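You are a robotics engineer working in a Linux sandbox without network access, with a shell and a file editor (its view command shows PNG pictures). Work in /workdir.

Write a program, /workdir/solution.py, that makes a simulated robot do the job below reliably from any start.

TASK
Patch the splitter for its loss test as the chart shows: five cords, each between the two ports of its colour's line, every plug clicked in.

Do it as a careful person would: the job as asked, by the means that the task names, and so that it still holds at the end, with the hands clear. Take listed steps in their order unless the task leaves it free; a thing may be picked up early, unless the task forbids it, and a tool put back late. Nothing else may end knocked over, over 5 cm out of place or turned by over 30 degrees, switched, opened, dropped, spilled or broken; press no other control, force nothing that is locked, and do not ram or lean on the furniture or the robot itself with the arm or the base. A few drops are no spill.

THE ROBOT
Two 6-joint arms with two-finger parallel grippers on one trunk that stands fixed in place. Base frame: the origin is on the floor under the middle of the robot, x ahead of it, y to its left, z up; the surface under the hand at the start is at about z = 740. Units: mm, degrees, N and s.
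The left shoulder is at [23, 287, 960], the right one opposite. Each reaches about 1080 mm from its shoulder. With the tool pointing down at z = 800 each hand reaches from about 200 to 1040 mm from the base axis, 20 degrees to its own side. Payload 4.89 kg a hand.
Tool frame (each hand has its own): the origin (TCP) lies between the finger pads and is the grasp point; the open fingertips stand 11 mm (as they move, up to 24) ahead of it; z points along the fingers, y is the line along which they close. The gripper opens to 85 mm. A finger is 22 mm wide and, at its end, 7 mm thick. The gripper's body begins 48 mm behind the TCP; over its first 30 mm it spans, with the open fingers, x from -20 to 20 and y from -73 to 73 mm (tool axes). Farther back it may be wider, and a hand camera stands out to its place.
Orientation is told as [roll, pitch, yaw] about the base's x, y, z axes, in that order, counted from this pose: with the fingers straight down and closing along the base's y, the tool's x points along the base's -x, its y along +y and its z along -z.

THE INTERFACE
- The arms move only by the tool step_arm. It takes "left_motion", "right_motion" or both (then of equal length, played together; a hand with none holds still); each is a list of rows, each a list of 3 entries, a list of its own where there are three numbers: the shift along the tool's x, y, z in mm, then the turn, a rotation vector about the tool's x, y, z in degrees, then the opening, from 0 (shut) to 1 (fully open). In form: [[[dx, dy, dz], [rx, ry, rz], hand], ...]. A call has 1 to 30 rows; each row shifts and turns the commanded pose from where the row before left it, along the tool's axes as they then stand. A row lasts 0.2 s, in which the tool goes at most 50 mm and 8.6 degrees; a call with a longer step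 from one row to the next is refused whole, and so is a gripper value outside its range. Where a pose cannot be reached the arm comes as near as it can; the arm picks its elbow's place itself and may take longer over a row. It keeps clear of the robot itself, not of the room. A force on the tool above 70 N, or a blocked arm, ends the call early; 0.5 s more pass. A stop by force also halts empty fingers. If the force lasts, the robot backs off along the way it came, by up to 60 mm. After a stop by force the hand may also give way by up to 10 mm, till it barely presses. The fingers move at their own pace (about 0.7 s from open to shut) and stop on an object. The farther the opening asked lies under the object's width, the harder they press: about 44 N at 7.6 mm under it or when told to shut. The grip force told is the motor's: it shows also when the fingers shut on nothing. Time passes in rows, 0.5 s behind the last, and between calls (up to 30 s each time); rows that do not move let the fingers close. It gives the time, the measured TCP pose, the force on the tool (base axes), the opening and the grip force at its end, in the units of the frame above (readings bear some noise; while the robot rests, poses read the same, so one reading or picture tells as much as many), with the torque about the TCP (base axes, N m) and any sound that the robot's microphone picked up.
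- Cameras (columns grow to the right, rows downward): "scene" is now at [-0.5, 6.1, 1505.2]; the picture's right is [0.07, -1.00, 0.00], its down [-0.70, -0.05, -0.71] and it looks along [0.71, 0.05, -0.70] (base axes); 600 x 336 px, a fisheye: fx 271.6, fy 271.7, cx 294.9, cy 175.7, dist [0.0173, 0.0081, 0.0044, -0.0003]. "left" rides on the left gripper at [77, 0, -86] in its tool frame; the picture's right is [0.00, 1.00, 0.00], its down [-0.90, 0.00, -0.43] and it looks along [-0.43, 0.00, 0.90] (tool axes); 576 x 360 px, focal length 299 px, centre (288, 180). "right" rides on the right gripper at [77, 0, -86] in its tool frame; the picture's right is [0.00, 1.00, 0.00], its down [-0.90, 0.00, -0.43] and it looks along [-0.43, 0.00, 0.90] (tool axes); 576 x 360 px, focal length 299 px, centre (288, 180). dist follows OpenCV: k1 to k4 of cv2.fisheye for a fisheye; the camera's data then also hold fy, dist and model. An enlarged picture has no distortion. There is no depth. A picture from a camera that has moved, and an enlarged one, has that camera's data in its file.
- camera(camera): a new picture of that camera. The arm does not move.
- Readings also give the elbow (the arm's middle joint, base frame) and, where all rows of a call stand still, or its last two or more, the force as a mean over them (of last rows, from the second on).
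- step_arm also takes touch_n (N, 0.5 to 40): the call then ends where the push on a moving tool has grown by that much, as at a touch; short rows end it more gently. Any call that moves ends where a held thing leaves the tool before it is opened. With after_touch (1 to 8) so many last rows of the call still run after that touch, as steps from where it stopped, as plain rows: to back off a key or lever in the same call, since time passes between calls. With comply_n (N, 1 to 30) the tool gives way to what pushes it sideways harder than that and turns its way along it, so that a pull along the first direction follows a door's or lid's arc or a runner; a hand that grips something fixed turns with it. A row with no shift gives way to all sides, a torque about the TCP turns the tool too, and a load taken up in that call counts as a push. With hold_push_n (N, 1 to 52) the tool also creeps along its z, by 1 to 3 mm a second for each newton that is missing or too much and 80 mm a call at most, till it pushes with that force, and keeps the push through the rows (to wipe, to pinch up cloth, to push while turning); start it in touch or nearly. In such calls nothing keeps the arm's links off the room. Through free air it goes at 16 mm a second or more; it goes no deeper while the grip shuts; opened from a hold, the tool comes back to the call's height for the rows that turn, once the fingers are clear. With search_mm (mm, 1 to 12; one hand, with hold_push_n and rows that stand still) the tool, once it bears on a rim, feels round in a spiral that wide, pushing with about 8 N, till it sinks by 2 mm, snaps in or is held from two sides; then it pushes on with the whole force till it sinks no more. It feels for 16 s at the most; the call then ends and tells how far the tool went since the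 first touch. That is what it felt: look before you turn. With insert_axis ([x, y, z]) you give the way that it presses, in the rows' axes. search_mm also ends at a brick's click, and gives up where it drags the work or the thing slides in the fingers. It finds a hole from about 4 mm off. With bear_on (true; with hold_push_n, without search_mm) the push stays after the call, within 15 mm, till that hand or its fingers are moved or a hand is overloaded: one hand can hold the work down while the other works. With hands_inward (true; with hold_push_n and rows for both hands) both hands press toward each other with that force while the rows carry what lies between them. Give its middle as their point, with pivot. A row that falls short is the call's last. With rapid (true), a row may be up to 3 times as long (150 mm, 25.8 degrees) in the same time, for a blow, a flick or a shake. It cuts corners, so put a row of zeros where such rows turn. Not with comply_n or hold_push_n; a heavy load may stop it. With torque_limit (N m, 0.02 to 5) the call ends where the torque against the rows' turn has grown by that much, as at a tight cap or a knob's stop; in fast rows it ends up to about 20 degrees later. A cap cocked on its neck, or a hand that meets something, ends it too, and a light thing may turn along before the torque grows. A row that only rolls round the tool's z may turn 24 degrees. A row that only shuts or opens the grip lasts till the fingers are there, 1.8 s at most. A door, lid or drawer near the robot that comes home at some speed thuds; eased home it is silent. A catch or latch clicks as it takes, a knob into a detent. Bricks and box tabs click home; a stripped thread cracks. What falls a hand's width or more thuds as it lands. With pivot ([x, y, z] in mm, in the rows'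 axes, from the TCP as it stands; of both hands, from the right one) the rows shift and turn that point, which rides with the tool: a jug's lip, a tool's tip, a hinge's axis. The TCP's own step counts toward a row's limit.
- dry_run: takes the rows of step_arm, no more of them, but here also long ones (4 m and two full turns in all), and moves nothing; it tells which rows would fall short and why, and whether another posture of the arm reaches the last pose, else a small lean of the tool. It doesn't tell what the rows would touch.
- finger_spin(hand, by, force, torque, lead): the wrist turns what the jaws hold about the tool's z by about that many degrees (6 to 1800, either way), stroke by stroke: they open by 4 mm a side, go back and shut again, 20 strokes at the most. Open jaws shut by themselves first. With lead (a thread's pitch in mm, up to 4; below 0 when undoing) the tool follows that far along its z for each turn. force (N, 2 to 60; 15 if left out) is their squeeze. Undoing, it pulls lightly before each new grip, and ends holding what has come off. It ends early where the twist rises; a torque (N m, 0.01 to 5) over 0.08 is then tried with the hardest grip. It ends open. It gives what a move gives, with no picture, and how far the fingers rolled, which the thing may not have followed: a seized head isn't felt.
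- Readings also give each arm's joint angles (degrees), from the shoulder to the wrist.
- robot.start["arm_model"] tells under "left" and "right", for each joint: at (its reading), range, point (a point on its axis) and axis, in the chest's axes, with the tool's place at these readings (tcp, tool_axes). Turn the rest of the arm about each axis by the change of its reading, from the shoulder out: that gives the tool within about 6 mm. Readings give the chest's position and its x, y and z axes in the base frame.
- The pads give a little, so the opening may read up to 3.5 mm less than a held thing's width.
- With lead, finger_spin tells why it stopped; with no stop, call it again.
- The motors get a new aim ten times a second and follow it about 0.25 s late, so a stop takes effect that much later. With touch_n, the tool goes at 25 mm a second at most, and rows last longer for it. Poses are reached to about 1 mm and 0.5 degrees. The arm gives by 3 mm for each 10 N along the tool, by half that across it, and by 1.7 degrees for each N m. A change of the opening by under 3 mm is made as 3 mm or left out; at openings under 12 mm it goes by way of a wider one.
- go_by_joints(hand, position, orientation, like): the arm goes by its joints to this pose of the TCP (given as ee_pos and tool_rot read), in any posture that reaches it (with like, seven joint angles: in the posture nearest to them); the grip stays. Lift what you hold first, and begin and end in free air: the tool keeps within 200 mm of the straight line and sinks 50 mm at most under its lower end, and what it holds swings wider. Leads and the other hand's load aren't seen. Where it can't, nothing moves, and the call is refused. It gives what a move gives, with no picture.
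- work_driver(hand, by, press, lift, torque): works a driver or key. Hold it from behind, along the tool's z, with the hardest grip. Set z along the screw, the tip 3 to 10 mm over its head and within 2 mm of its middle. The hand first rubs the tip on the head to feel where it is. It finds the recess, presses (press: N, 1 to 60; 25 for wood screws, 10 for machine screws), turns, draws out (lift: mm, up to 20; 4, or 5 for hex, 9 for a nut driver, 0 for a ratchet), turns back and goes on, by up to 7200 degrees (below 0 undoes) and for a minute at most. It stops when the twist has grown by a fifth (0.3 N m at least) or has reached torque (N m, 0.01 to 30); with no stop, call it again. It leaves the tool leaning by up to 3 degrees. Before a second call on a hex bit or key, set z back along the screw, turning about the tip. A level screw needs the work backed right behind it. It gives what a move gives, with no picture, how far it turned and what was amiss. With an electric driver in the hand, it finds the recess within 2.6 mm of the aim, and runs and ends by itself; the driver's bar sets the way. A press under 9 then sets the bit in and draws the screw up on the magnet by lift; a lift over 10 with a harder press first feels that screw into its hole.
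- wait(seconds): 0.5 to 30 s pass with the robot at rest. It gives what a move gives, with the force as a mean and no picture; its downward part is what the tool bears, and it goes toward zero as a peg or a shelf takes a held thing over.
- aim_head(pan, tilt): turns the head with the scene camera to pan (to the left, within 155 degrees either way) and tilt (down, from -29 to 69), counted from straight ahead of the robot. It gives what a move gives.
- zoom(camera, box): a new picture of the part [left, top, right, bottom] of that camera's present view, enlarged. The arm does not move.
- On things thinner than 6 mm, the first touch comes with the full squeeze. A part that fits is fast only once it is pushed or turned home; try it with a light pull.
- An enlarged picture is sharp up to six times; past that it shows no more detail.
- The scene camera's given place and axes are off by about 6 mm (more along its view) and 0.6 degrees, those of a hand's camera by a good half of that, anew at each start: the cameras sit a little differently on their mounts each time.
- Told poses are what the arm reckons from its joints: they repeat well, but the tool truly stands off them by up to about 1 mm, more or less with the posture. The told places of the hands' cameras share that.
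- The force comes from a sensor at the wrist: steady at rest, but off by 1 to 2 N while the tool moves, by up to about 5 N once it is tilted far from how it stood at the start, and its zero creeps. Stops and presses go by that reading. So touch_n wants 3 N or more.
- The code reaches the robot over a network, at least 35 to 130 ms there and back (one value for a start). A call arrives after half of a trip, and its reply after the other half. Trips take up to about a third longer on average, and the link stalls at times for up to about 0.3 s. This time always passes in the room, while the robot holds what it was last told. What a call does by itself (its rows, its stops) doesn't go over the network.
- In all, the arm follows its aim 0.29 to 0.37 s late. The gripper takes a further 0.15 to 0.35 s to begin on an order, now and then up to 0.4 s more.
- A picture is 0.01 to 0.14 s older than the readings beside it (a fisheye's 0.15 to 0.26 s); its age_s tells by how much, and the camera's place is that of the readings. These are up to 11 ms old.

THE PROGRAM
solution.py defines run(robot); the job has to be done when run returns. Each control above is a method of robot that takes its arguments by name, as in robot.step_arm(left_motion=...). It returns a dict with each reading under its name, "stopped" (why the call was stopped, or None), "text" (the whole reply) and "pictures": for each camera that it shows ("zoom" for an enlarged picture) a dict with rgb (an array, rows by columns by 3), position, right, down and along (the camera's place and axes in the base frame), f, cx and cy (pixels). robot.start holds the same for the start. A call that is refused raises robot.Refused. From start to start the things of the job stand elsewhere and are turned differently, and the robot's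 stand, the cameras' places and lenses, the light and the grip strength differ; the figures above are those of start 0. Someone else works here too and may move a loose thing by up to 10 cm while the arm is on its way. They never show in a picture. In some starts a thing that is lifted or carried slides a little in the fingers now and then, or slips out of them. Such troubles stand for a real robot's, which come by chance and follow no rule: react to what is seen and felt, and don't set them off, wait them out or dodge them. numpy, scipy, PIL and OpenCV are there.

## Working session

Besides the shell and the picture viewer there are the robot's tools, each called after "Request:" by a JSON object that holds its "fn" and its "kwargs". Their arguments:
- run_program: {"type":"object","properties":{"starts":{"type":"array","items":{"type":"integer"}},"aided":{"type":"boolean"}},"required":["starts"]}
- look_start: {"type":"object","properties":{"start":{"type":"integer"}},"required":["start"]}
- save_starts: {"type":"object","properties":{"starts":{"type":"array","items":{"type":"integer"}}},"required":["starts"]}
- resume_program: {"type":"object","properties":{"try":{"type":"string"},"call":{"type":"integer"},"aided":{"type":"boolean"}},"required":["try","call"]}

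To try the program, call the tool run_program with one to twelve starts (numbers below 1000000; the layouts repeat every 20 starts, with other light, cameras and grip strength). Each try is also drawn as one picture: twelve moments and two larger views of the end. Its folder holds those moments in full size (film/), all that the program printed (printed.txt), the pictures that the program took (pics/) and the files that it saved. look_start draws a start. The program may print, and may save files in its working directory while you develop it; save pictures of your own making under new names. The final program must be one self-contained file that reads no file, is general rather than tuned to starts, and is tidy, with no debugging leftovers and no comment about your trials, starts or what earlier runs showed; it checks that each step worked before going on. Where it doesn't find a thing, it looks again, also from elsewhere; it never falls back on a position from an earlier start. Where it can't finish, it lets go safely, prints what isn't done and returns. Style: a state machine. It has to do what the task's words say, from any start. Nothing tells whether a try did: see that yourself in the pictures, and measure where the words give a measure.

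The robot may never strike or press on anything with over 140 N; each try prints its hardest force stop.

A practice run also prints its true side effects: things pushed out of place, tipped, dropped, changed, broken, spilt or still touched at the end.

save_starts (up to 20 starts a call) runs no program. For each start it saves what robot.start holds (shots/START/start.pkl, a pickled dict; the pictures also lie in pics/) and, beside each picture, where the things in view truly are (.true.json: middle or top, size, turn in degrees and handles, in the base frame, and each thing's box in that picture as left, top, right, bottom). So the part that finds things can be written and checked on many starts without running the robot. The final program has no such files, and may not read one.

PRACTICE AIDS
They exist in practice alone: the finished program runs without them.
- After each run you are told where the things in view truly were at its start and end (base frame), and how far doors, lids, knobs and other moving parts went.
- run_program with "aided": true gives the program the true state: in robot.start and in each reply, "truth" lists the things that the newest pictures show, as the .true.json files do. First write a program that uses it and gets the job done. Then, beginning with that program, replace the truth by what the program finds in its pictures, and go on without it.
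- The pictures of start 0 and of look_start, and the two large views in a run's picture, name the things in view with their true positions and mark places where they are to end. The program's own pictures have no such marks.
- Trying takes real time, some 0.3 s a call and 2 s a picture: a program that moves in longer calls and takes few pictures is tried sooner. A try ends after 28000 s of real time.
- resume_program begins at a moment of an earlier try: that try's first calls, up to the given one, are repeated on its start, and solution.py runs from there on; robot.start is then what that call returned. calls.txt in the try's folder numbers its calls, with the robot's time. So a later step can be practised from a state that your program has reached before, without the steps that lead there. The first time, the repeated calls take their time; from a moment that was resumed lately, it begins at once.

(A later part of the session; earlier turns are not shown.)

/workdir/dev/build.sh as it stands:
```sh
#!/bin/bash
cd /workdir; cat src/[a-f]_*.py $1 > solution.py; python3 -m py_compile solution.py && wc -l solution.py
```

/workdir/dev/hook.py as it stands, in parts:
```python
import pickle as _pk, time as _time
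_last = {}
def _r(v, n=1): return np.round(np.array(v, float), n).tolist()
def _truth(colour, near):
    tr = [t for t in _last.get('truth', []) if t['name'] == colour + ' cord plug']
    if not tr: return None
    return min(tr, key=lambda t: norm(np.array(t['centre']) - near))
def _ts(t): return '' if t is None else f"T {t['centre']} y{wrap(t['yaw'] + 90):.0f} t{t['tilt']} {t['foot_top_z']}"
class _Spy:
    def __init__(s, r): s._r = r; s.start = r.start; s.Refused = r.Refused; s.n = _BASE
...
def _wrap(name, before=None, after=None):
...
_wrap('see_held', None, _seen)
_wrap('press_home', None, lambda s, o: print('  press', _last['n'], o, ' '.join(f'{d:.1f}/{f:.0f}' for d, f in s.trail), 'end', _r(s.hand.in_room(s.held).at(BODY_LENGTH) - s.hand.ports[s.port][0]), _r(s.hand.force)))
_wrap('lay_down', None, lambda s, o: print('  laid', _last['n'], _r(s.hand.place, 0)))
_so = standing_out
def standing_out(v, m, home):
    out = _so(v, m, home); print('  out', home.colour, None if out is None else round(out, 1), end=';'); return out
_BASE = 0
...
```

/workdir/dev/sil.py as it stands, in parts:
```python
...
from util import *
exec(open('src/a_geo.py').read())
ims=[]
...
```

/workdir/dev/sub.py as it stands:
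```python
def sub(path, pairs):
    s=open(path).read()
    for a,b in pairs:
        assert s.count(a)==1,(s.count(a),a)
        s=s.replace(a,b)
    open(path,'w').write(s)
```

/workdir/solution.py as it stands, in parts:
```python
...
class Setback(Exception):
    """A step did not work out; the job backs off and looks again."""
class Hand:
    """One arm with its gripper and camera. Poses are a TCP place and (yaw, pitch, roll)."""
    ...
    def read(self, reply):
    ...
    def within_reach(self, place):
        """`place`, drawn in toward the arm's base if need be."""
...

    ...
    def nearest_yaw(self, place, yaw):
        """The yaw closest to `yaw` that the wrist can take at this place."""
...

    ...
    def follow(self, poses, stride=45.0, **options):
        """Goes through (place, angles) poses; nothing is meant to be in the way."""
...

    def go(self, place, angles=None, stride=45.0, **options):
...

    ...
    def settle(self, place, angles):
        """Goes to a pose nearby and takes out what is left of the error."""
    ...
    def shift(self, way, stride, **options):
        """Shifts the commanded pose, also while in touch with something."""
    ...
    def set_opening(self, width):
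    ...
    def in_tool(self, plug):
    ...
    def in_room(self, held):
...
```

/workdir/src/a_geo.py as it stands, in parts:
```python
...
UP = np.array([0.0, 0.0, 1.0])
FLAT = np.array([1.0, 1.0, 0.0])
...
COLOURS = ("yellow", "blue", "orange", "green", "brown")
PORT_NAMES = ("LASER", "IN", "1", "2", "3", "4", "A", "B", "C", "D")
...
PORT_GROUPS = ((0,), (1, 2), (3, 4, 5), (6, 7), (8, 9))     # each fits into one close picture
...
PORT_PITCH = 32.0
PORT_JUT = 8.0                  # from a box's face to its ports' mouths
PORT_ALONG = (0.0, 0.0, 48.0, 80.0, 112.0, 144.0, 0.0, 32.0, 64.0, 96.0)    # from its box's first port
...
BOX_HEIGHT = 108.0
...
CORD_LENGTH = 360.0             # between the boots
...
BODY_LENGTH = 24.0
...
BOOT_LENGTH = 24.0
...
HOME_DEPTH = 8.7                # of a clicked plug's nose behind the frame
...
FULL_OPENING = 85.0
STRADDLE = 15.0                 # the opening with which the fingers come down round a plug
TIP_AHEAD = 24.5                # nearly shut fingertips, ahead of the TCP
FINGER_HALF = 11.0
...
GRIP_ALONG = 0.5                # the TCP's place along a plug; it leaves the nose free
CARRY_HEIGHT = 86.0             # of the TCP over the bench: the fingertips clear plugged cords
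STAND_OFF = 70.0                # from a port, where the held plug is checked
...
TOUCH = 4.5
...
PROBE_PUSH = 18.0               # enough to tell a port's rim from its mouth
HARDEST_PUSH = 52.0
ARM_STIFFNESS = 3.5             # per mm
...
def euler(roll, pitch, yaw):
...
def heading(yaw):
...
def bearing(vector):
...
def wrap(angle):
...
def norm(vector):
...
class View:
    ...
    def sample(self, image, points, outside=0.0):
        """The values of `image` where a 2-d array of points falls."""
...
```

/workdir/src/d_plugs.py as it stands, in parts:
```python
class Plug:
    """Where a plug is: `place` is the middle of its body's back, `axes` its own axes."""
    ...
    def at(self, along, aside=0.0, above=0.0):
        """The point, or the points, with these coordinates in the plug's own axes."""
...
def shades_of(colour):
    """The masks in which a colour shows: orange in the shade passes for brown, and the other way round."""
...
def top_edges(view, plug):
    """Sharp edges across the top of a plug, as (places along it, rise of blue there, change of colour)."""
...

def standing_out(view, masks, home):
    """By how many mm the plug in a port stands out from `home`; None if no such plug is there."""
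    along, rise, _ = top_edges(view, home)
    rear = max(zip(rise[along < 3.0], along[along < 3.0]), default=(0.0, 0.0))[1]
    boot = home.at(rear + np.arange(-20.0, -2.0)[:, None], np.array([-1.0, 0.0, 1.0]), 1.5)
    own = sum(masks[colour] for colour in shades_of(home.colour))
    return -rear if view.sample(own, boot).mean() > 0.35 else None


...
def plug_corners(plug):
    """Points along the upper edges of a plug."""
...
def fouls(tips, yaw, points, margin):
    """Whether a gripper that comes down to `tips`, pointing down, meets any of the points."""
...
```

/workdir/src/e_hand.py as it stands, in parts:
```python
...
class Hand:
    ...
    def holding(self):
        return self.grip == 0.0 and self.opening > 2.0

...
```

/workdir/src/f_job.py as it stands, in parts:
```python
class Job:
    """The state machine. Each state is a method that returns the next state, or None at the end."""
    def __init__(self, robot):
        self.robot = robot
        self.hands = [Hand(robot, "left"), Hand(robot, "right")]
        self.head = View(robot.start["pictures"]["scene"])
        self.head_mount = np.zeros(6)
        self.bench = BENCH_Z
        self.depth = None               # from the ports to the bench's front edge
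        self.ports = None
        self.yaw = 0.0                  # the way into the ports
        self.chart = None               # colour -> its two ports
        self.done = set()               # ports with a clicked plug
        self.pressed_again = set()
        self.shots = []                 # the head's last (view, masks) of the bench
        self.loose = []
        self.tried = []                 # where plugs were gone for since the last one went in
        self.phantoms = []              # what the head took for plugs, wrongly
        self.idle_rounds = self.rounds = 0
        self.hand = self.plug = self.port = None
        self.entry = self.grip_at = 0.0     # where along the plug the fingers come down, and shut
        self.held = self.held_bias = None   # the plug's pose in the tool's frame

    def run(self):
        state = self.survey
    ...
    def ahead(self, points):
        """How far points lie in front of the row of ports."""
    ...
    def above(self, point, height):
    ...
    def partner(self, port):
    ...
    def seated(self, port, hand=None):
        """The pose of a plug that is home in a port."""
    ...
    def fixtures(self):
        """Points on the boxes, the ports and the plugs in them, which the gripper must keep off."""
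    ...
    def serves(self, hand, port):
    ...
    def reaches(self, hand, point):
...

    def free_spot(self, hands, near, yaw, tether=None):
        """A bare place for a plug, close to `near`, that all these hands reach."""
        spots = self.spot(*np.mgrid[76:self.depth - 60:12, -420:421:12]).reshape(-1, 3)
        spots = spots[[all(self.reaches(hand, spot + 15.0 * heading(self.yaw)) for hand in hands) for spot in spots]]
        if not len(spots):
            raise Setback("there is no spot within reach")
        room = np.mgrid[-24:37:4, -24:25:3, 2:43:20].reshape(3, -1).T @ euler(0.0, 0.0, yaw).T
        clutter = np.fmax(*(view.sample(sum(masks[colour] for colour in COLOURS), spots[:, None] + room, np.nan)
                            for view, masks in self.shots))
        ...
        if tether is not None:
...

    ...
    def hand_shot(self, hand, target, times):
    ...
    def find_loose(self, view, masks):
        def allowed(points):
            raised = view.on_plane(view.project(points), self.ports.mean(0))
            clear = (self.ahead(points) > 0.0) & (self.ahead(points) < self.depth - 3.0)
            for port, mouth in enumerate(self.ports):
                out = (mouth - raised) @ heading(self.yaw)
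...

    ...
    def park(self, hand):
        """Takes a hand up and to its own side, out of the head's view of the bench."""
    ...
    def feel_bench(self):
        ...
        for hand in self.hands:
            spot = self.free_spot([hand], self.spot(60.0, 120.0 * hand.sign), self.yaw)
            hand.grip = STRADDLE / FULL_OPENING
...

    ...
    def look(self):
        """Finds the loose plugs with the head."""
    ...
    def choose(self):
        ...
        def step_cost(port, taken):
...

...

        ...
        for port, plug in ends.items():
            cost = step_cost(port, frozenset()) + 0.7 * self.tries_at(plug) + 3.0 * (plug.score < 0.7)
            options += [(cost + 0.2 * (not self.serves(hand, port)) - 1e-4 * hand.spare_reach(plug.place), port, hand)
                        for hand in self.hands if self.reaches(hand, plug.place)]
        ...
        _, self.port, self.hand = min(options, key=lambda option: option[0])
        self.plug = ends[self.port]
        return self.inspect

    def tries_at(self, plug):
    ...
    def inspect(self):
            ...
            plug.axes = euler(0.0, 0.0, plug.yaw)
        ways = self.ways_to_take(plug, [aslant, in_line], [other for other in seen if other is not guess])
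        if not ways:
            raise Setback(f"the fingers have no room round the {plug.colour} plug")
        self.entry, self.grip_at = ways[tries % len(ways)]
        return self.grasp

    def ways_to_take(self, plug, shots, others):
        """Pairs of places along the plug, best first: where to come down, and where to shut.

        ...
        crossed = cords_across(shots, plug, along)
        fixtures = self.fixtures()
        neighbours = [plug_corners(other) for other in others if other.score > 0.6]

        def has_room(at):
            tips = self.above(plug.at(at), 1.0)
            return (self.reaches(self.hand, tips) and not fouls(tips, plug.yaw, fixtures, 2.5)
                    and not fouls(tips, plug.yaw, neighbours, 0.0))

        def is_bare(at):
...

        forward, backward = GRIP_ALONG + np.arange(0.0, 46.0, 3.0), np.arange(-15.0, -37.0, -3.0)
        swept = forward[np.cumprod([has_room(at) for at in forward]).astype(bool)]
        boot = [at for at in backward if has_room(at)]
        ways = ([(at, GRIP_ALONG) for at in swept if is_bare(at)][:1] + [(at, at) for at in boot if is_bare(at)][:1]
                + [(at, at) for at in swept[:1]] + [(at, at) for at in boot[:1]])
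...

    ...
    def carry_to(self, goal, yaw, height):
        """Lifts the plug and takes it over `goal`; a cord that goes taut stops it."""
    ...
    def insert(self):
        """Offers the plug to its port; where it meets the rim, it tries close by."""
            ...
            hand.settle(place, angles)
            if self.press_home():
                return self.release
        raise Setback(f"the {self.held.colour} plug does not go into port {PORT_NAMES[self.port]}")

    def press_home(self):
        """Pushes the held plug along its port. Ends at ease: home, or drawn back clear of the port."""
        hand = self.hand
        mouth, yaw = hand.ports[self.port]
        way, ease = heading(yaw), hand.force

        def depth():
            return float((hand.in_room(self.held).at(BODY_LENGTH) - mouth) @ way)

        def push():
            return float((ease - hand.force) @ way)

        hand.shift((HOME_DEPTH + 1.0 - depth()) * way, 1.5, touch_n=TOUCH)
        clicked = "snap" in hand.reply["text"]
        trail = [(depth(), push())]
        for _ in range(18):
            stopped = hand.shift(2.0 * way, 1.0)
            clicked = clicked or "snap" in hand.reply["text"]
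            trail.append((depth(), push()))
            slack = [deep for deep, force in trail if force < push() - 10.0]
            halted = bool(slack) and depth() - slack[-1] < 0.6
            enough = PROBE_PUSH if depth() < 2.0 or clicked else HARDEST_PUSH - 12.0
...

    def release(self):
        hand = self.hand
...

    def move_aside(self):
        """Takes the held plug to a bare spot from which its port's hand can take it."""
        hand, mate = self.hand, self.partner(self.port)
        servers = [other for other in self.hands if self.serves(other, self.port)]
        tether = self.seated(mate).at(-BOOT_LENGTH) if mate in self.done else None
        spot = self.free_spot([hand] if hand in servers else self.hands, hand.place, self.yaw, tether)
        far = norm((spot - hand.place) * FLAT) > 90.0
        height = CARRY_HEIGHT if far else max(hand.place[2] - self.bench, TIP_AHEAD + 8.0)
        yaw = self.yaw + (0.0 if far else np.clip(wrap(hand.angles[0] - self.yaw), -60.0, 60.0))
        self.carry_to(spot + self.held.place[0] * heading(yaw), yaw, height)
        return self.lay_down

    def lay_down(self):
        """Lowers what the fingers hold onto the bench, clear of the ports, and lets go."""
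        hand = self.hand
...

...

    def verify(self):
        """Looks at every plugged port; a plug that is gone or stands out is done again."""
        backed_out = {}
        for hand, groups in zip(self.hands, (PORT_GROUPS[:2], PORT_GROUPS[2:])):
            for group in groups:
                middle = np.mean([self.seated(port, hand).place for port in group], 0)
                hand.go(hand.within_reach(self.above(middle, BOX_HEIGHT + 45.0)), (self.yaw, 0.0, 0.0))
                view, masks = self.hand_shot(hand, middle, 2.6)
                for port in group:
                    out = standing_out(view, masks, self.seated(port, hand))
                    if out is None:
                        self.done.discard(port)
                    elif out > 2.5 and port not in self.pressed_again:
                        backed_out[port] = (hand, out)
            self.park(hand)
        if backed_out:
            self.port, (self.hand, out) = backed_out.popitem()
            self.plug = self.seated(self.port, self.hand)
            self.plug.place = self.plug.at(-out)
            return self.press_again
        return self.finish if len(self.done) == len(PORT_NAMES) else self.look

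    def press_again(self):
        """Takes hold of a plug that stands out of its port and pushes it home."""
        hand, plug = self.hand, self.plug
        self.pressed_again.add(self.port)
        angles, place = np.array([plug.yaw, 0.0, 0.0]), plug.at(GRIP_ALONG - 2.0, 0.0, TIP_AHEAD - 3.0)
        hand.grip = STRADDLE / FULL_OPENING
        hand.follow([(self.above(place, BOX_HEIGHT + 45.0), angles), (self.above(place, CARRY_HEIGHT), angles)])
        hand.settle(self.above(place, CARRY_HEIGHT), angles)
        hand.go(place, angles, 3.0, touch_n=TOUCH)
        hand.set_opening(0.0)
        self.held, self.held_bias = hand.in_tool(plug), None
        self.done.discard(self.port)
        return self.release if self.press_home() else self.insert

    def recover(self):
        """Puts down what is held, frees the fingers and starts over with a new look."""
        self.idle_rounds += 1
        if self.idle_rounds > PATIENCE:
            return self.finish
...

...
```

```bash
cd /workdir && python3 - <<'EOF'
import sys; sys.path.insert(0,'dev')
from sub import sub
sub('src/a_geo.py',[
('''CARRY_HEIGHT = 86.0 ''','''SHOULDER_GRIP = -FINGER_HALF     # fingers on the boot there bear on the back of the body
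CARRY_HEIGHT = 86.0 '''),
('''PORT_JUT = 8.0 ''','''BENCH_HALF = 430.0              # of the stretch before the ports on which the cords can lie
PORT_JUT = 8.0 '''),
])
sub('src/d_plugs.py',[
('''def standing_out(view, masks, home):
    """By how many mm the plug in a port stands out from `home`; None if no such plug is there."""
    along, rise, _ = top_edges(view, home)
    rear = max(zip(rise[along < 3.0], along[along < 3.0]), default=(0.0, 0.0))[1]
    boot = home.at(rear + np.arange(-20.0, -2.0)[:, None], np.array([-1.0, 0.0, 1.0]), 1.5)
    own = sum(masks[colour] for colour in shades_of(home.colour))
    return -rear if view.sample(own, boot).mean() > 0.35 else None
''','''def standing_out(view, home):
    """By how many mm the back of a plug in a port stands out from `home`."""
    along, rise, _ = top_edges(view, home)
    return -max(zip(rise[along < 3.0], along[along < 3.0]), default=(0.0, -HOME_DEPTH))[1]


def shows_boot(view, masks, plug):
    """Whether a boot of the plug's colour is seen where it should be."""
    boot = plug.at(np.arange(-20.0, -2.0)[:, None], np.array([-1.0, 0.0, 1.0]), 1.5)
    return view.sample(sum(masks[colour] for colour in shades_of(plug.colour)), boot).mean() > 0.35


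def trace_cord(shots, plug):
    """Follows a plug's cord through two views; returns (point, yaw toward the plug) every 6 mm."""
    own = [(view, sum(masks[colour] for colour in shades_of(plug.colour))) for view, masks in shots]
    bends, slopes = (grid.ravel() for grid in np.meshgrid(np.arange(-36.0, 37.0, 3.0), np.arange(-9, 10) / 10.0))
    point, yaw, course = plug.at(-BOOT_LENGTH), plug.yaw, []
    for _ in range(int(CORD_LENGTH / 12.0)):
        ways = np.array([slope * UP - heading(yaw + bend) for bend, slope in zip(bends, slopes)])
        points = point + ways[:, None] * np.arange(2.0, 15.0, 2.0)[:, None]
        shown = np.min([view.sample(mask, points) for view, mask in own], 0).mean(1)
        best = np.argmax(shown - 0.003 * np.abs(bends) - 0.1 * np.abs(slopes))
        if shown[best] < 0.3:
            break
        point, yaw = point + 6.0 * ways[best], yaw + bends[best]
        course.append((point, yaw))
    return course
''')])
sub('src/f_job.py',[
('''        self.held = self.held_bias = None   # the plug's pose in the tool's frame
''','''        self.held = self.held_bias = None   # the plug's pose in the tool's frame
        self.laid = None                # the port whose plug was just put on a free spot
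'''),
('''        spots = self.spot(*np.mgrid[76:self.depth - 60:12, -420:421:12]).reshape(-1, 3)
''','''        spots = self.spot(*np.mgrid[nearest:self.depth - 60:12, -360:361:12]).reshape(-1, 3)
'''),
('''    def free_spot(self, hands, near, yaw, tether=None):''','''    def free_spot(self, hands, near, nearest=88.0, tether=None):'''),
('''@ euler(0.0, 0.0, yaw).T
        clutter''','''@ euler(0.0, 0.0, self.yaw).T
        clutter'''),
('''self.spot(60.0, 120.0 * hand.sign), self.yaw)''','''self.spot(60.0, 120.0 * hand.sign), 76.0)'''),
('''            clear = (self.ahead(points) > 0.0) & (self.ahead(points) < self.depth - 3.0)
''','''            clear = ((self.ahead(points) > 0.0) & (self.ahead(points) < self.depth - 3.0)
                     & (np.abs(self.aside(points)) < BENCH_HALF))
'''),
('''            cost = step_cost(port, frozenset()) + 0.7 * self.tries_at(plug) + 3.0 * (plug.score < 0.7)
''','''            cost = (step_cost(port, frozenset()) + 0.7 * self.tries_at(plug) + 3.0 * (plug.score < 0.7)
                    - 1.0 * (port == self.laid))
'''),
('''        self.plug = ends[self.port]
''','''        self.plug, self.laid = ends[self.port], None
'''),
('''        ways = self.ways_to_take(plug, [aslant, in_line], [other for other in seen if other is not guess])
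        if not ways:
            raise Setback(f"the fingers have no room round the {plug.colour} plug")
        self.entry, self.grip_at = ways[tries % len(ways)]
        return self.grasp

    def ways_to_take(self, plug, shots, others):
''','''        self.obstacles = [plug_corners(other) for other in seen if other is not guess and other.score > 0.6]
        ways = self.ways_to_take(plug, [aslant, in_line])
        if tries % (len(ways) + 1) == len(ways):
            return self.inspect_cord
        self.entry, self.grip_at = ways[tries % (len(ways) + 1)]
        return self.grasp

    def inspect_cord(self):
        """Finds a place on its cord by which a plug that leaves the fingers no room can be drawn out."""
        hand, plug = self.hand, self.plug
        shots = []
        for aside in (-50.0, 50.0):
            place = hand.within_reach(self.above(plug.at(-50.0, aside), 190.0))
            hand.go(place, (hand.nearest_yaw(place, plug.yaw), 0.0, 0.0))
            shots.append(self.hand_shot(hand, plug.at(-70.0), 1.2))
        course = trace_cord(shots, plug)
        options = []
        for step in range(1, len(course) - 2):
            point, yaw = course[step][0], bearing(course[step - 1][0] - course[step + 2][0])
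            along = -BOOT_LENGTH - 6.0 * (step + 1)
            if point[2] < self.bench + 25.0 and self.has_room(point, yaw):
                beside = Plug(plug.colour, point, euler(0.0, 0.0, yaw)).at(*np.mgrid[-12:13:2, -14:15:2])
                clutter = min(view.sample(sum(masks[colour] for colour in COLOURS), beside).mean()
                              for view, masks in shots)
                options.append((60.0 * clutter + step, along, point, yaw))
        if not options:
            raise Setback(f"the fingers have no room round the {plug.colour} plug or its cord")
        _, along, point, yaw = min(options, key=lambda option: option[0])
        self.plug = Plug(plug.colour, point - along * heading(yaw), euler(0.0, 0.0, yaw))     # as if the cord lay straight
        self.entry = self.grip_at = along
        return self.grasp

    def has_room(self, point, yaw):
        """Whether the fingers can come down round a point."""
        tips = self.above(point, 1.0)
        return (self.reaches(self.hand, tips) and not fouls(tips, yaw, self.fixtures(), 2.5)
                and not fouls(tips, yaw, self.obstacles, 0.0))

    def ways_to_take(self, plug, shots):
'''),
('''        fixtures = self.fixtures()
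        neighbours = [plug_corners(other) for other in others if other.score > 0.6]

        def has_room(at):
            tips = self.above(plug.at(at), 1.0)
            return (self.reaches(self.hand, tips) and not fouls(tips, plug.yaw, fixtures, 2.5)
                    and not fouls(tips, plug.yaw, neighbours, 0.0))
''',''),
('''np.arange(-15.0, -37.0, -3.0)
        swept = forward[np.cumprod([has_room(at) for at in forward]).astype(bool)]
        boot = [at for at in backward if has_room(at)]
''','''np.arange(-15.0, -31.0, -3.0)
        swept = forward[np.cumprod([self.has_room(plug.at(at), plug.yaw) for at in forward]).astype(bool)]
        boot = [at for at in backward if self.has_room(plug.at(at), plug.yaw)]
'''),
('''        self.phantoms = [] ''','''        self.obstacles = []             # points on the plugs round the chosen one
        self.phantoms = [] '''),
('''            if self.press_home():
                return self.release
        raise Setback(f"the {self.held.colour} plug does not go into port {PORT_NAMES[self.port]}")
''','''            if self.press_home():
                return self.release
            if self.depth_in_port() > HOME_DEPTH - 3.0:         # deep without a click: it slid in the fingers
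                home = self.seated(self.port, hand)
                out = standing_out(hand.look(home.at(8.0), 3.0), home)
                if out < HOME_DEPTH - 2.5:
                    self.plug = Plug(home.colour, home.at(-out), home.axes)
                    return self.press_again
                self.draw_back()
                break
            self.draw_back()
        raise Setback(f"the {self.held.colour} plug does not go into port {PORT_NAMES[self.port]}")

    def depth_in_port(self):
        mouth, yaw = self.hand.ports[self.port]
        return float((self.hand.in_room(self.held).at(BODY_LENGTH) - mouth) @ heading(yaw))

    def draw_back(self):
        self.hand.shift(-(max(self.depth_in_port(), 0.0) + 8.0) * heading(self.yaw), 3.0)
'''),
])
s=open('src/f_job.py').read()
a=s.index('    def press_home(self):'); b=s.index('    def release(self):')
s=s[:a]+'''    def press_home(self):
        """Pushes the held plug along its port as far as it goes, and eases off; tells whether it clicked."""
        hand = self.hand
        way, ease = heading(hand.ports[self.port][1]), hand.force
        hand.shift((HOME_DEPTH + 1.0 - self.depth_in_port()) * way, 1.5, touch_n=TOUCH)
        clicked, trail = "snap" in hand.reply["text"], []
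        for _ in range(18):
            trail.append((self.depth_in_port(), float((ease - hand.force) @ way)))
            stopped = hand.shift(2.0 * way, 1.0)
            clicked = clicked or "snap" in hand.reply["text"]
            depth, push = self.depth_in_port(), float((ease - hand.force) @ way)
            slack = [deep for deep, force in trail if force < push - (3.0 if clicked else 10.0)]
            halted = bool(slack) and depth - slack[-1] < 0.6
            enough = 10.0 if clicked else PROBE_PUSH if depth < 2.0 else HARDEST_PUSH - 12.0
            if (stopped or push > HARDEST_PUSH - 7.0 or (halted and push > enough)
                    or depth > HOME_DEPTH + (1.5 if clicked else 2.5)):
                break
        hand.shift((hand.force - ease) / ARM_STIFFNESS * [1.0, 1.0, 0.5], 2.0)
        return clicked

'''+s[b:]
a=s.index('    def move_aside(self):'); b=s.index('    def lay_down(self):')
s=s[:a]+'''    def move_aside(self):
        """Takes the held plug to a bare spot from which its port's hand can take it."""
        hand, mate = self.hand, self.partner(self.port)
        servers = [other for other in self.hands if self.serves(other, self.port)]
        tether = self.seated(mate).at(-BOOT_LENGTH) if mate in self.done else None
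        spot = self.free_spot([hand] if hand in servers else self.hands, hand.place, tether=tether)
        far = norm((spot - hand.place) * FLAT) > 90.0 and self.held.place[0] > -BOOT_LENGTH
        height = CARRY_HEIGHT if far else max(hand.place[2] - self.bench, TIP_AHEAD + 8.0)
        yaw = self.yaw + (0.0 if far else np.clip(wrap(hand.angles[0] - self.yaw), -25.0, 25.0))
        self.carry_to(spot + self.held.place[0] * heading(yaw), yaw, height)
        self.laid = self.port
        return self.lay_down

'''+s[b:]
a=s.index('    def verify(self):'); b=s.index('    def recover(self):')
s=s[:a]+'''    def verify(self):
        """Looks at every plugged port; a plug that is gone or stands out is done again."""
        backed_out = []
        for hand, groups in zip(self.hands, (PORT_GROUPS[:2], PORT_GROUPS[2:])):
            for group in groups:
                middle = np.mean([self.seated(port, hand).place for port in group], 0)
                hand.go(hand.within_reach(self.above(middle, BOX_HEIGHT + 45.0)), (self.yaw, 0.0, 0.0))
                view, masks = self.hand_shot(hand, middle, 2.6)
                for port in group:
                    plug = self.seated(port, hand)
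                    out = standing_out(view, plug)
                    plug.place = plug.at(-out)
                    if not shows_boot(view, masks, plug):
                        self.done.discard(port)
                    elif out > 2.0 and port not in self.pressed_again:
                        backed_out.append((port, hand, plug))
            self.park(hand)
        if not backed_out:
            return self.finish if len(self.done) == len(PORT_NAMES) else self.look
        self.port, self.hand, self.plug = backed_out[0]
        self.pressed_again.add(self.port)
        angles, place = np.array([self.plug.yaw, 0.0, 0.0]), self.plug.at(SHOULDER_GRIP - 2.0)
        self.hand.grip = STRADDLE / FULL_OPENING
        self.hand.follow([(self.above(place, BOX_HEIGHT + 45.0), angles), (self.above(place, CARRY_HEIGHT), angles)])
        self.hand.settle(self.above(place, CARRY_HEIGHT), angles)
        return self.press_again

    def press_again(self):
        """Takes the boot of a plug that stands out of its port, and pushes on the back of its body."""
        hand, plug = self.hand, self.plug
        angles, place = np.array([plug.yaw, 0.0, 0.0]), plug.at(SHOULDER_GRIP - 2.0, 0.0, TIP_AHEAD - 5.0)
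        self.done.discard(self.port)
        hand.set_opening(STRADDLE)
        hand.go(place, angles, 3.0)
        hand.set_opening(0.0)
        self.held = hand.in_tool(Plug(plug.colour, plug.at(-2.0), plug.axes))
        if not hand.holding:
            raise Setback(f"the {plug.colour} plug has fallen out of port {PORT_NAMES[self.port]}")
        if self.press_home() or self.depth_in_port() > HOME_DEPTH - 1.0:
            return self.release
        self.draw_back()
        raise Setback(f"the {plug.colour} plug does not click into port {PORT_NAMES[self.port]}")

'''+s[b:]
open('src/f_job.py','w').write(s)

h=open('dev/hook.py').read()
h=h.replace("_last = {}\n","""_last = {}
import builtins as _bi
_logf = open('log.txt', 'w')
def _log(*a, **k): _bi.print(*a, **k, file=_logf, flush=True)
def print(*a, **k):
    _log(*a, **k)
    if str(a[0]).startswith(('Done', 'Not done')): _bi.print(*a, **k)
""")
h=h.replace("""_wrap('press_home', None, lambda s, o: print('  press', _last['n'], o, ' '.join(f'{d:.1f}/{f:.0f}' for d, f in s.trail), 'end', _r(s.hand.in_room(s.held).at(BODY_LENGTH) - s.hand.ports[s.port][0]), _r(s.hand.force)))
""","""_trail = []
_sh = Hand.shift
def _shift(h, *a, **k):
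    o = _sh(h, *a, **k)
    j = _last.get('job')
    if j: _trail.append('%.1f/%.0f%s' % (j.depth_in_port(), (_last['ease'] - h.force) @ heading(j.yaw), '*' * ('snap' in h.reply['text'])))
    return o
Hand.shift = _shift
def _pb(s): _trail.clear(); _last['job'] = s; _last['ease'] = s.hand.force
def _pa(s, o):
    _last['job'] = None
    print('  press', _last['n'], o, ' '.join(_trail), 'off', _r((s.hand.in_room(s.held).at(BODY_LENGTH) - s.hand.ports[s.port][0])[1:]), 'F', _r(s.hand.force, 0))
_wrap('press_home', _pb, _pa)
_wrap('inspect_cord', None, lambda s, o: print('  cord', _last['n'], s.entry, _r(s.plug.at(s.entry)), round(s.plug.yaw)))
_wrap('press_again', lambda s: print('  PRESS AGAIN', _last['n']))
""")
h=h.replace("""def standing_out(v, m, home):
    out = _so(v, m, home); print('  out', home.colour, None if out is None else round(out, 1), end=';'); return out""","""def standing_out(v, home):
    out = _so(v, home); print(' out', home.colour[:3], round(out, 1), end=';'); return out""")
open('dev/hook.py','w').write(h)
EOF
cat > dev/exp1.py <<'EOF'

# experiment: first plug pushed only part way (as if it slid), second forced through the cord grasp
_ph = Job.press_home
_cnt = {'p': 0, 'w': 0}
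def _fake(self):
    _cnt['p'] += 1
    if _cnt['p'] in (1, 3):
        hand = self.hand; way = heading(self.yaw); ease = hand.force
        hand.shift((3.0 - self.depth_in_port()) * way, 1.5, touch_n=TOUCH)
        while self.depth_in_port() < (3.4 if _cnt['p'] == 1 else 4.2):
            hand.shift(1.0 * way, 1.0); print('   part', round(self.depth_in_port(), 1), _r(hand.force), 'snap' in hand.reply['text'])
        hand.shift((hand.force - ease) / ARM_STIFFNESS * [1.0, 1.0, 0.5], 2.0)
        print('   eased', round(self.depth_in_port(), 1), _r(hand.force))
        self.held.place[0] -= 6.0
        return False
    return _ph(self)
Job.press_home = _fake
_wt = Job.ways_to_take
def _ways(self, *a):
    _cnt['w'] += 1
    return [] if _cnt['w'] in (3, 5) else _wt(self, *a)
Job.ways_to_take = _ways
_rl = Job.release
def _rel(self):
    o = _rl(self)
    return self.finish if len(self.done) >= 4 else o
Job.release = _rel
EOF
cat dev/hook.py dev/exp1.py > /tmp/h.py; dev/build.sh /tmp/h.py; python3 -m pyflakes solution.py 2>&1 | head
```

```text
1667 solution.py
python3.13: No module named pyflakes
```

```bash
cd /workdir && python3 - <<'EOF'
import sys; sys.path.insert(0,'dev')
from sub import sub
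sub('src/f_job.py',[
('''    def press_home(self):
        """Pushes the held plug along its port as far as it goes, and eases off; tells whether it clicked."""
''','''    def press_home(self, rim_depth):
        """Pushes the held plug along its port as far as it goes, and eases off; tells whether it clicked.

        Up to `rim_depth` the plug may be on the port's rim, so it is pushed only lightly.
        """
'''),
('''PROBE_PUSH if depth < 2.0 else''','''PROBE_PUSH if depth < rim_depth else'''),
('''            if self.press_home():''','''            if self.press_home(2.0):'''),
('''        if self.press_home() or''','''        if self.press_home(-2.0) or'''),
])
sub('dev/hook.py',[('def _pb(s):','def _pb(s, *a):'),('def _pa(s, o):','def _pa(s, o, *a):')])
sub('dev/exp1.py',[('def _fake(self):','def _fake(self, r):'),('_ph(self)','_ph(self, r)')])
EOF
cat dev/hook.py dev/exp1.py > /tmp/h.py; dev/build.sh /tmp/h.py
```

```text
1670 solution.py
```

Request:
{"fn": "run_program", "kwargs": {"starts": [42], "aided": true}}

```text
start 42: the program ran to its end; ended at 375 s after 266 calls; force stops 0; side effects: none; picture: runs/015_start42/film.png
truly, at the start (base frame, mm): yellow test cord middle [550.0, 168.0, 742.0]; yellow cord plug middle [669.0, 166.0, 744.0], turned -104.0 degrees; yellow cord plug middle [657.0, 115.0, 744.0], turned -104.0 degrees; blue test cord middle [541.0, -50.0, 742.0]; blue cord plug middle [660.0, -58.0, 744.0], turned -106.0 degrees; blue cord plug middle [645.0, -108.0, 744.0], turned -106.0 degrees; orange test cord middle [551.0, 292.0, 742.0]; orange cord plug middle [664.0, 320.0, 744.0], turned -89.0 degrees; orange cord plug middle [665.0, 268.0, 744.0], turned -89.0 degrees; green test cord middle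 [545.0, -217.0, 742.0]; green cord plug middle [657.0, -184.0, 744.0], turned -86.0 degrees; green cord plug middle [660.0, -236.0, 744.0], turned -86.0 degrees; brown test cord middle [574.0, -21.0, 743.0]; brown cord plug middle [674.0, 36.0, 744.0], turned -74.0 degrees; brown cord plug middle [690.0, -14.0, 744.0], turned -74.0 degrees; brown sample bobbin middle [665.0, -525.0, 758.0], turned 180.0 degrees
truly, at the end (base frame, mm): yellow test cord middle [615.0, 173.0, 749.0]; yellow cord plug middle [732.0, 250.0, 788.0], turned -90.0 degrees; yellow cord plug middle [703.0, 79.0, 744.0], turned -100.0 degrees; blue test cord middle [632.0, -32.0, 762.0]; blue cord plug middle [732.0, 74.0, 788.0], turned -90.0 degrees; blue cord plug middle [732.0, -132.0, 788.0], turned -90.0 degrees; orange test cord middle [620.0, -37.0, 756.0]; orange cord plug middle [621.0, 152.0, 744.0], turned -9.0 degrees; orange cord plug middle [732.0, -164.0, 788.0], turned -90.0 degrees; green test cord middle [545.0, -217.0, 742.0]; green cord plug middle [657.0, -184.0, 744.0], turned -86.0 degrees; green cord plug middle [660.0, -236.0, 744.0], turned -86.0 degrees; brown test cord middle [577.0, -26.0, 743.0]; brown cord plug middle [674.0, 36.0, 744.0], turned -73.0 degrees; brown cord plug middle [693.0, -13.0, 744.0], turned -69.0 degrees; teal sample bobbin middle [580.0, -525.0, 758.0], turned 180.0 degrees
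Not done: yellow plug into IN, orange plug into 2, green plug into 3, brown plug into 4, green plug into C, brown plug into D
```

```bash
cd /workdir; tail -n +6 runs/015_start42/log.txt | cut -c1-220
```

```text
--- call 48 t 65.1
>>> yellow LASER left at a 74 r 84 minscore 0.98
  fit [669.0, 165.1, 743.8] y -14 dip 0 s 0.94 T [669.0, 166.0, 744.0] y-14 t90 [740.0, 748.0] way 0.5 0.5
  held 63 True [-0.3, -0.7, 21.5] p 0.5 T [0.5, 0.1, 21.4] t90
  grasp 63 tips 1.0 op 9.1 carry
  held 66 True [-0.5, -0.7, 21.9] p 1.2 T [0.2, -0.1, 21.5] t90
   part 0.8 [-3.3, 0.2, -0.2] False
   part 1.3 [-4.0, 0.1, -0.6] False
   part 1.7 [-4.9, 0.5, -0.4] False
   part 2.2 [-6.2, 0.7, 0.1] False
   part 2.4 [-7.9, 0.8, 0.2] False
   part 3.2 [-10.0, 1.1, 0.6] False
   part 3.8 [-13.0, 1.2, 1.6] False
   eased 3.9 [-1.7, -2.4, -1.3]
 out yel 5.3;  PRESS AGAIN 78
  press 92 True 1.4/-0 1.4/6 1.5/12 2.5/15 3.1/17 6.0/17* 6.8/21 7.5/24 9.8/25 10.4/29 10.6/4 off [-0.2, -1.9] F [-6.0, -2.0, -1.0]
The yellow plug is in LASER.
--- call 94 t 126.5
>>> blue A right at a 101 r 358 minscore 0.99
  fit [646.9, -108.7, 743.7] y -16 dip 0 s 0.98 T [645.0, -108.0, 744.0] y-16 t90 [740.0, 748.0] way 0.5 0.5
  held 110 True [0.6, -0.4, 21.4] p 2.2 T [2.6, 0.0, 21.1] t90
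  grasp 110 tips 0.8 op 9.6 carry
  held 113 True [0.4, -0.7, 20.9] p 0.2 T [2.6, 0.1, 20.9] t90
   part 2.2 [-4.4, -0.5, 2.3] False
   part 2.9 [-5.5, -0.3, 3.1] False
   part 3.2 [-6.4, -0.3, 3.6] False
   part 3.9 [-7.9, -0.7, 4.7] False
   part 4.3 [-8.9, -1.0, 4.4] False
   eased 4.3 [-0.4, 2.8, -0.3]
 out blu 5.1;  PRESS AGAIN 126
  press 136 True 1.5/-0 1.6/7 3.3/9 4.9/8* 6.0/9 6.2/15 6.3/4 off [0.5, -0.2] F [-4.0, 2.0, -0.0]
The blue plug is in A.
--- call 138 t 182.6
>>> brown D right at a 52 r 263 minscore 0.98
  fit [692.1, -13.6, 742.9] y 16 dip -4 s 0.96 T [690.0, -14.0, 744.0] y16 t90 [740.0, 748.0] way 0.5 0.5
  cord 149 -36.0 [655.8, -24.4, 741.9] 18
  grasp 157 tips 0.6 op 1.9 None
Setback: the fingers shut on nothing at the brown plug
--- call 158 t 207.6
>>> blue 1 right at a 84 r 308 minscore 0.98
  fit [662.3, -58.2, 743.7] y -19 dip 0 s 0.97 T [660.0, -57.0, 745.0] y-19 t89 [740.0, 749.0] way 0.5 0.5
  held 171 True [-0.5, -0.3, 21.7] p 0.9 T [2.7, 0.6, 21.1] t89
  grasp 171 tips 0.8 op 9.1 carry
  held 174 True [-0.9, -0.6, 22.3] p -0.1 T [2.5, -0.2, 20.2] t89
  press 189 True 3.2/-1 3.1/3 3.3/9 4.4/12 5.2/16 5.7/19 8.6/16* 9.9/20 10.6/22 10.6/2 off [0.4, -1.6] F [-2.0, 5.0, -1.0]
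The blue plug is in 1.
--- call 191 t 256.8
>>> brown D right at a 52 r 262 minscore 0.98
  fit [694.6, -11.7, 743.0] y 21 dip -3 s 0.95 T [692.0, -12.0, 744.0] y21 t90 [740.0, 748.0] way 0.5 0.5
  cord 202 -36.0 [659.2, -25.4, 742.1] 21
  grasp 210 tips 0.9 op 1.9 None
Setback: the fingers shut on nothing at the brown plug
--- call 211 t 284.1
>>> orange B left at a 78 r -19 minscore 0.98
  fit [665.0, 267.5, 743.8] y 1 dip 0 s 0.93 T [665.0, 268.0, 744.0] y1 t90 [740.0, 748.0] way 0.5 0.5
  held 224 True [-0.4, -0.6, 21.8] p 0.3 T [0.4, 0.2, 21.5] t90
  grasp 224 tips 1.1 op 9.1 move_aside
  laid 229 [658.0, 215.0, 766.0]
--- call 229 t 308.2
>>> orange B right at a 83 r 34 minscore 0.98
  fit [661.2, 214.3, 743.7] y -4 dip 0 s 0.95 T [659.0, 215.0, 744.0] y-5 t90 [740.0, 748.0] way 0.5 0.5
  held 243 True [-0.4, -0.8, 21.5] p 0.4 T [2.8, -0.2, 20.9] t90
  grasp 243 tips 0.6 op 9.1 carry
  held 247 True [-0.1, -0.7, 21.5] p 0.7 T [2.9, -0.3, 21.4] t90
  press 261 True -0.6/0 1.4/3 2.1/4 3.6/8 5.0/11 7.9/9* 9.2/11 9.3/14 9.3/1 off [-0.2, -0.2] F [-2.0, -0.0, -0.0]
The orange plug is in B.
Not done: yellow plug into IN, orange plug into 2, green plug into 3, brown plug into 4, green plug into C, brown plug into D
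```

```bash
cd /workdir && nproc; free -g | head -2; sed -i 's/self.grip == 0.0 and self.opening > 2.0/self.grip == 0.0 and self.opening > 1.0/' src/e_hand.py; dev/build.sh dev/hook.py
```

```text
2
               total        used        free      shared  buff/cache   available
Mem:               3           0           3           0           0           3
1643 solution.py
```

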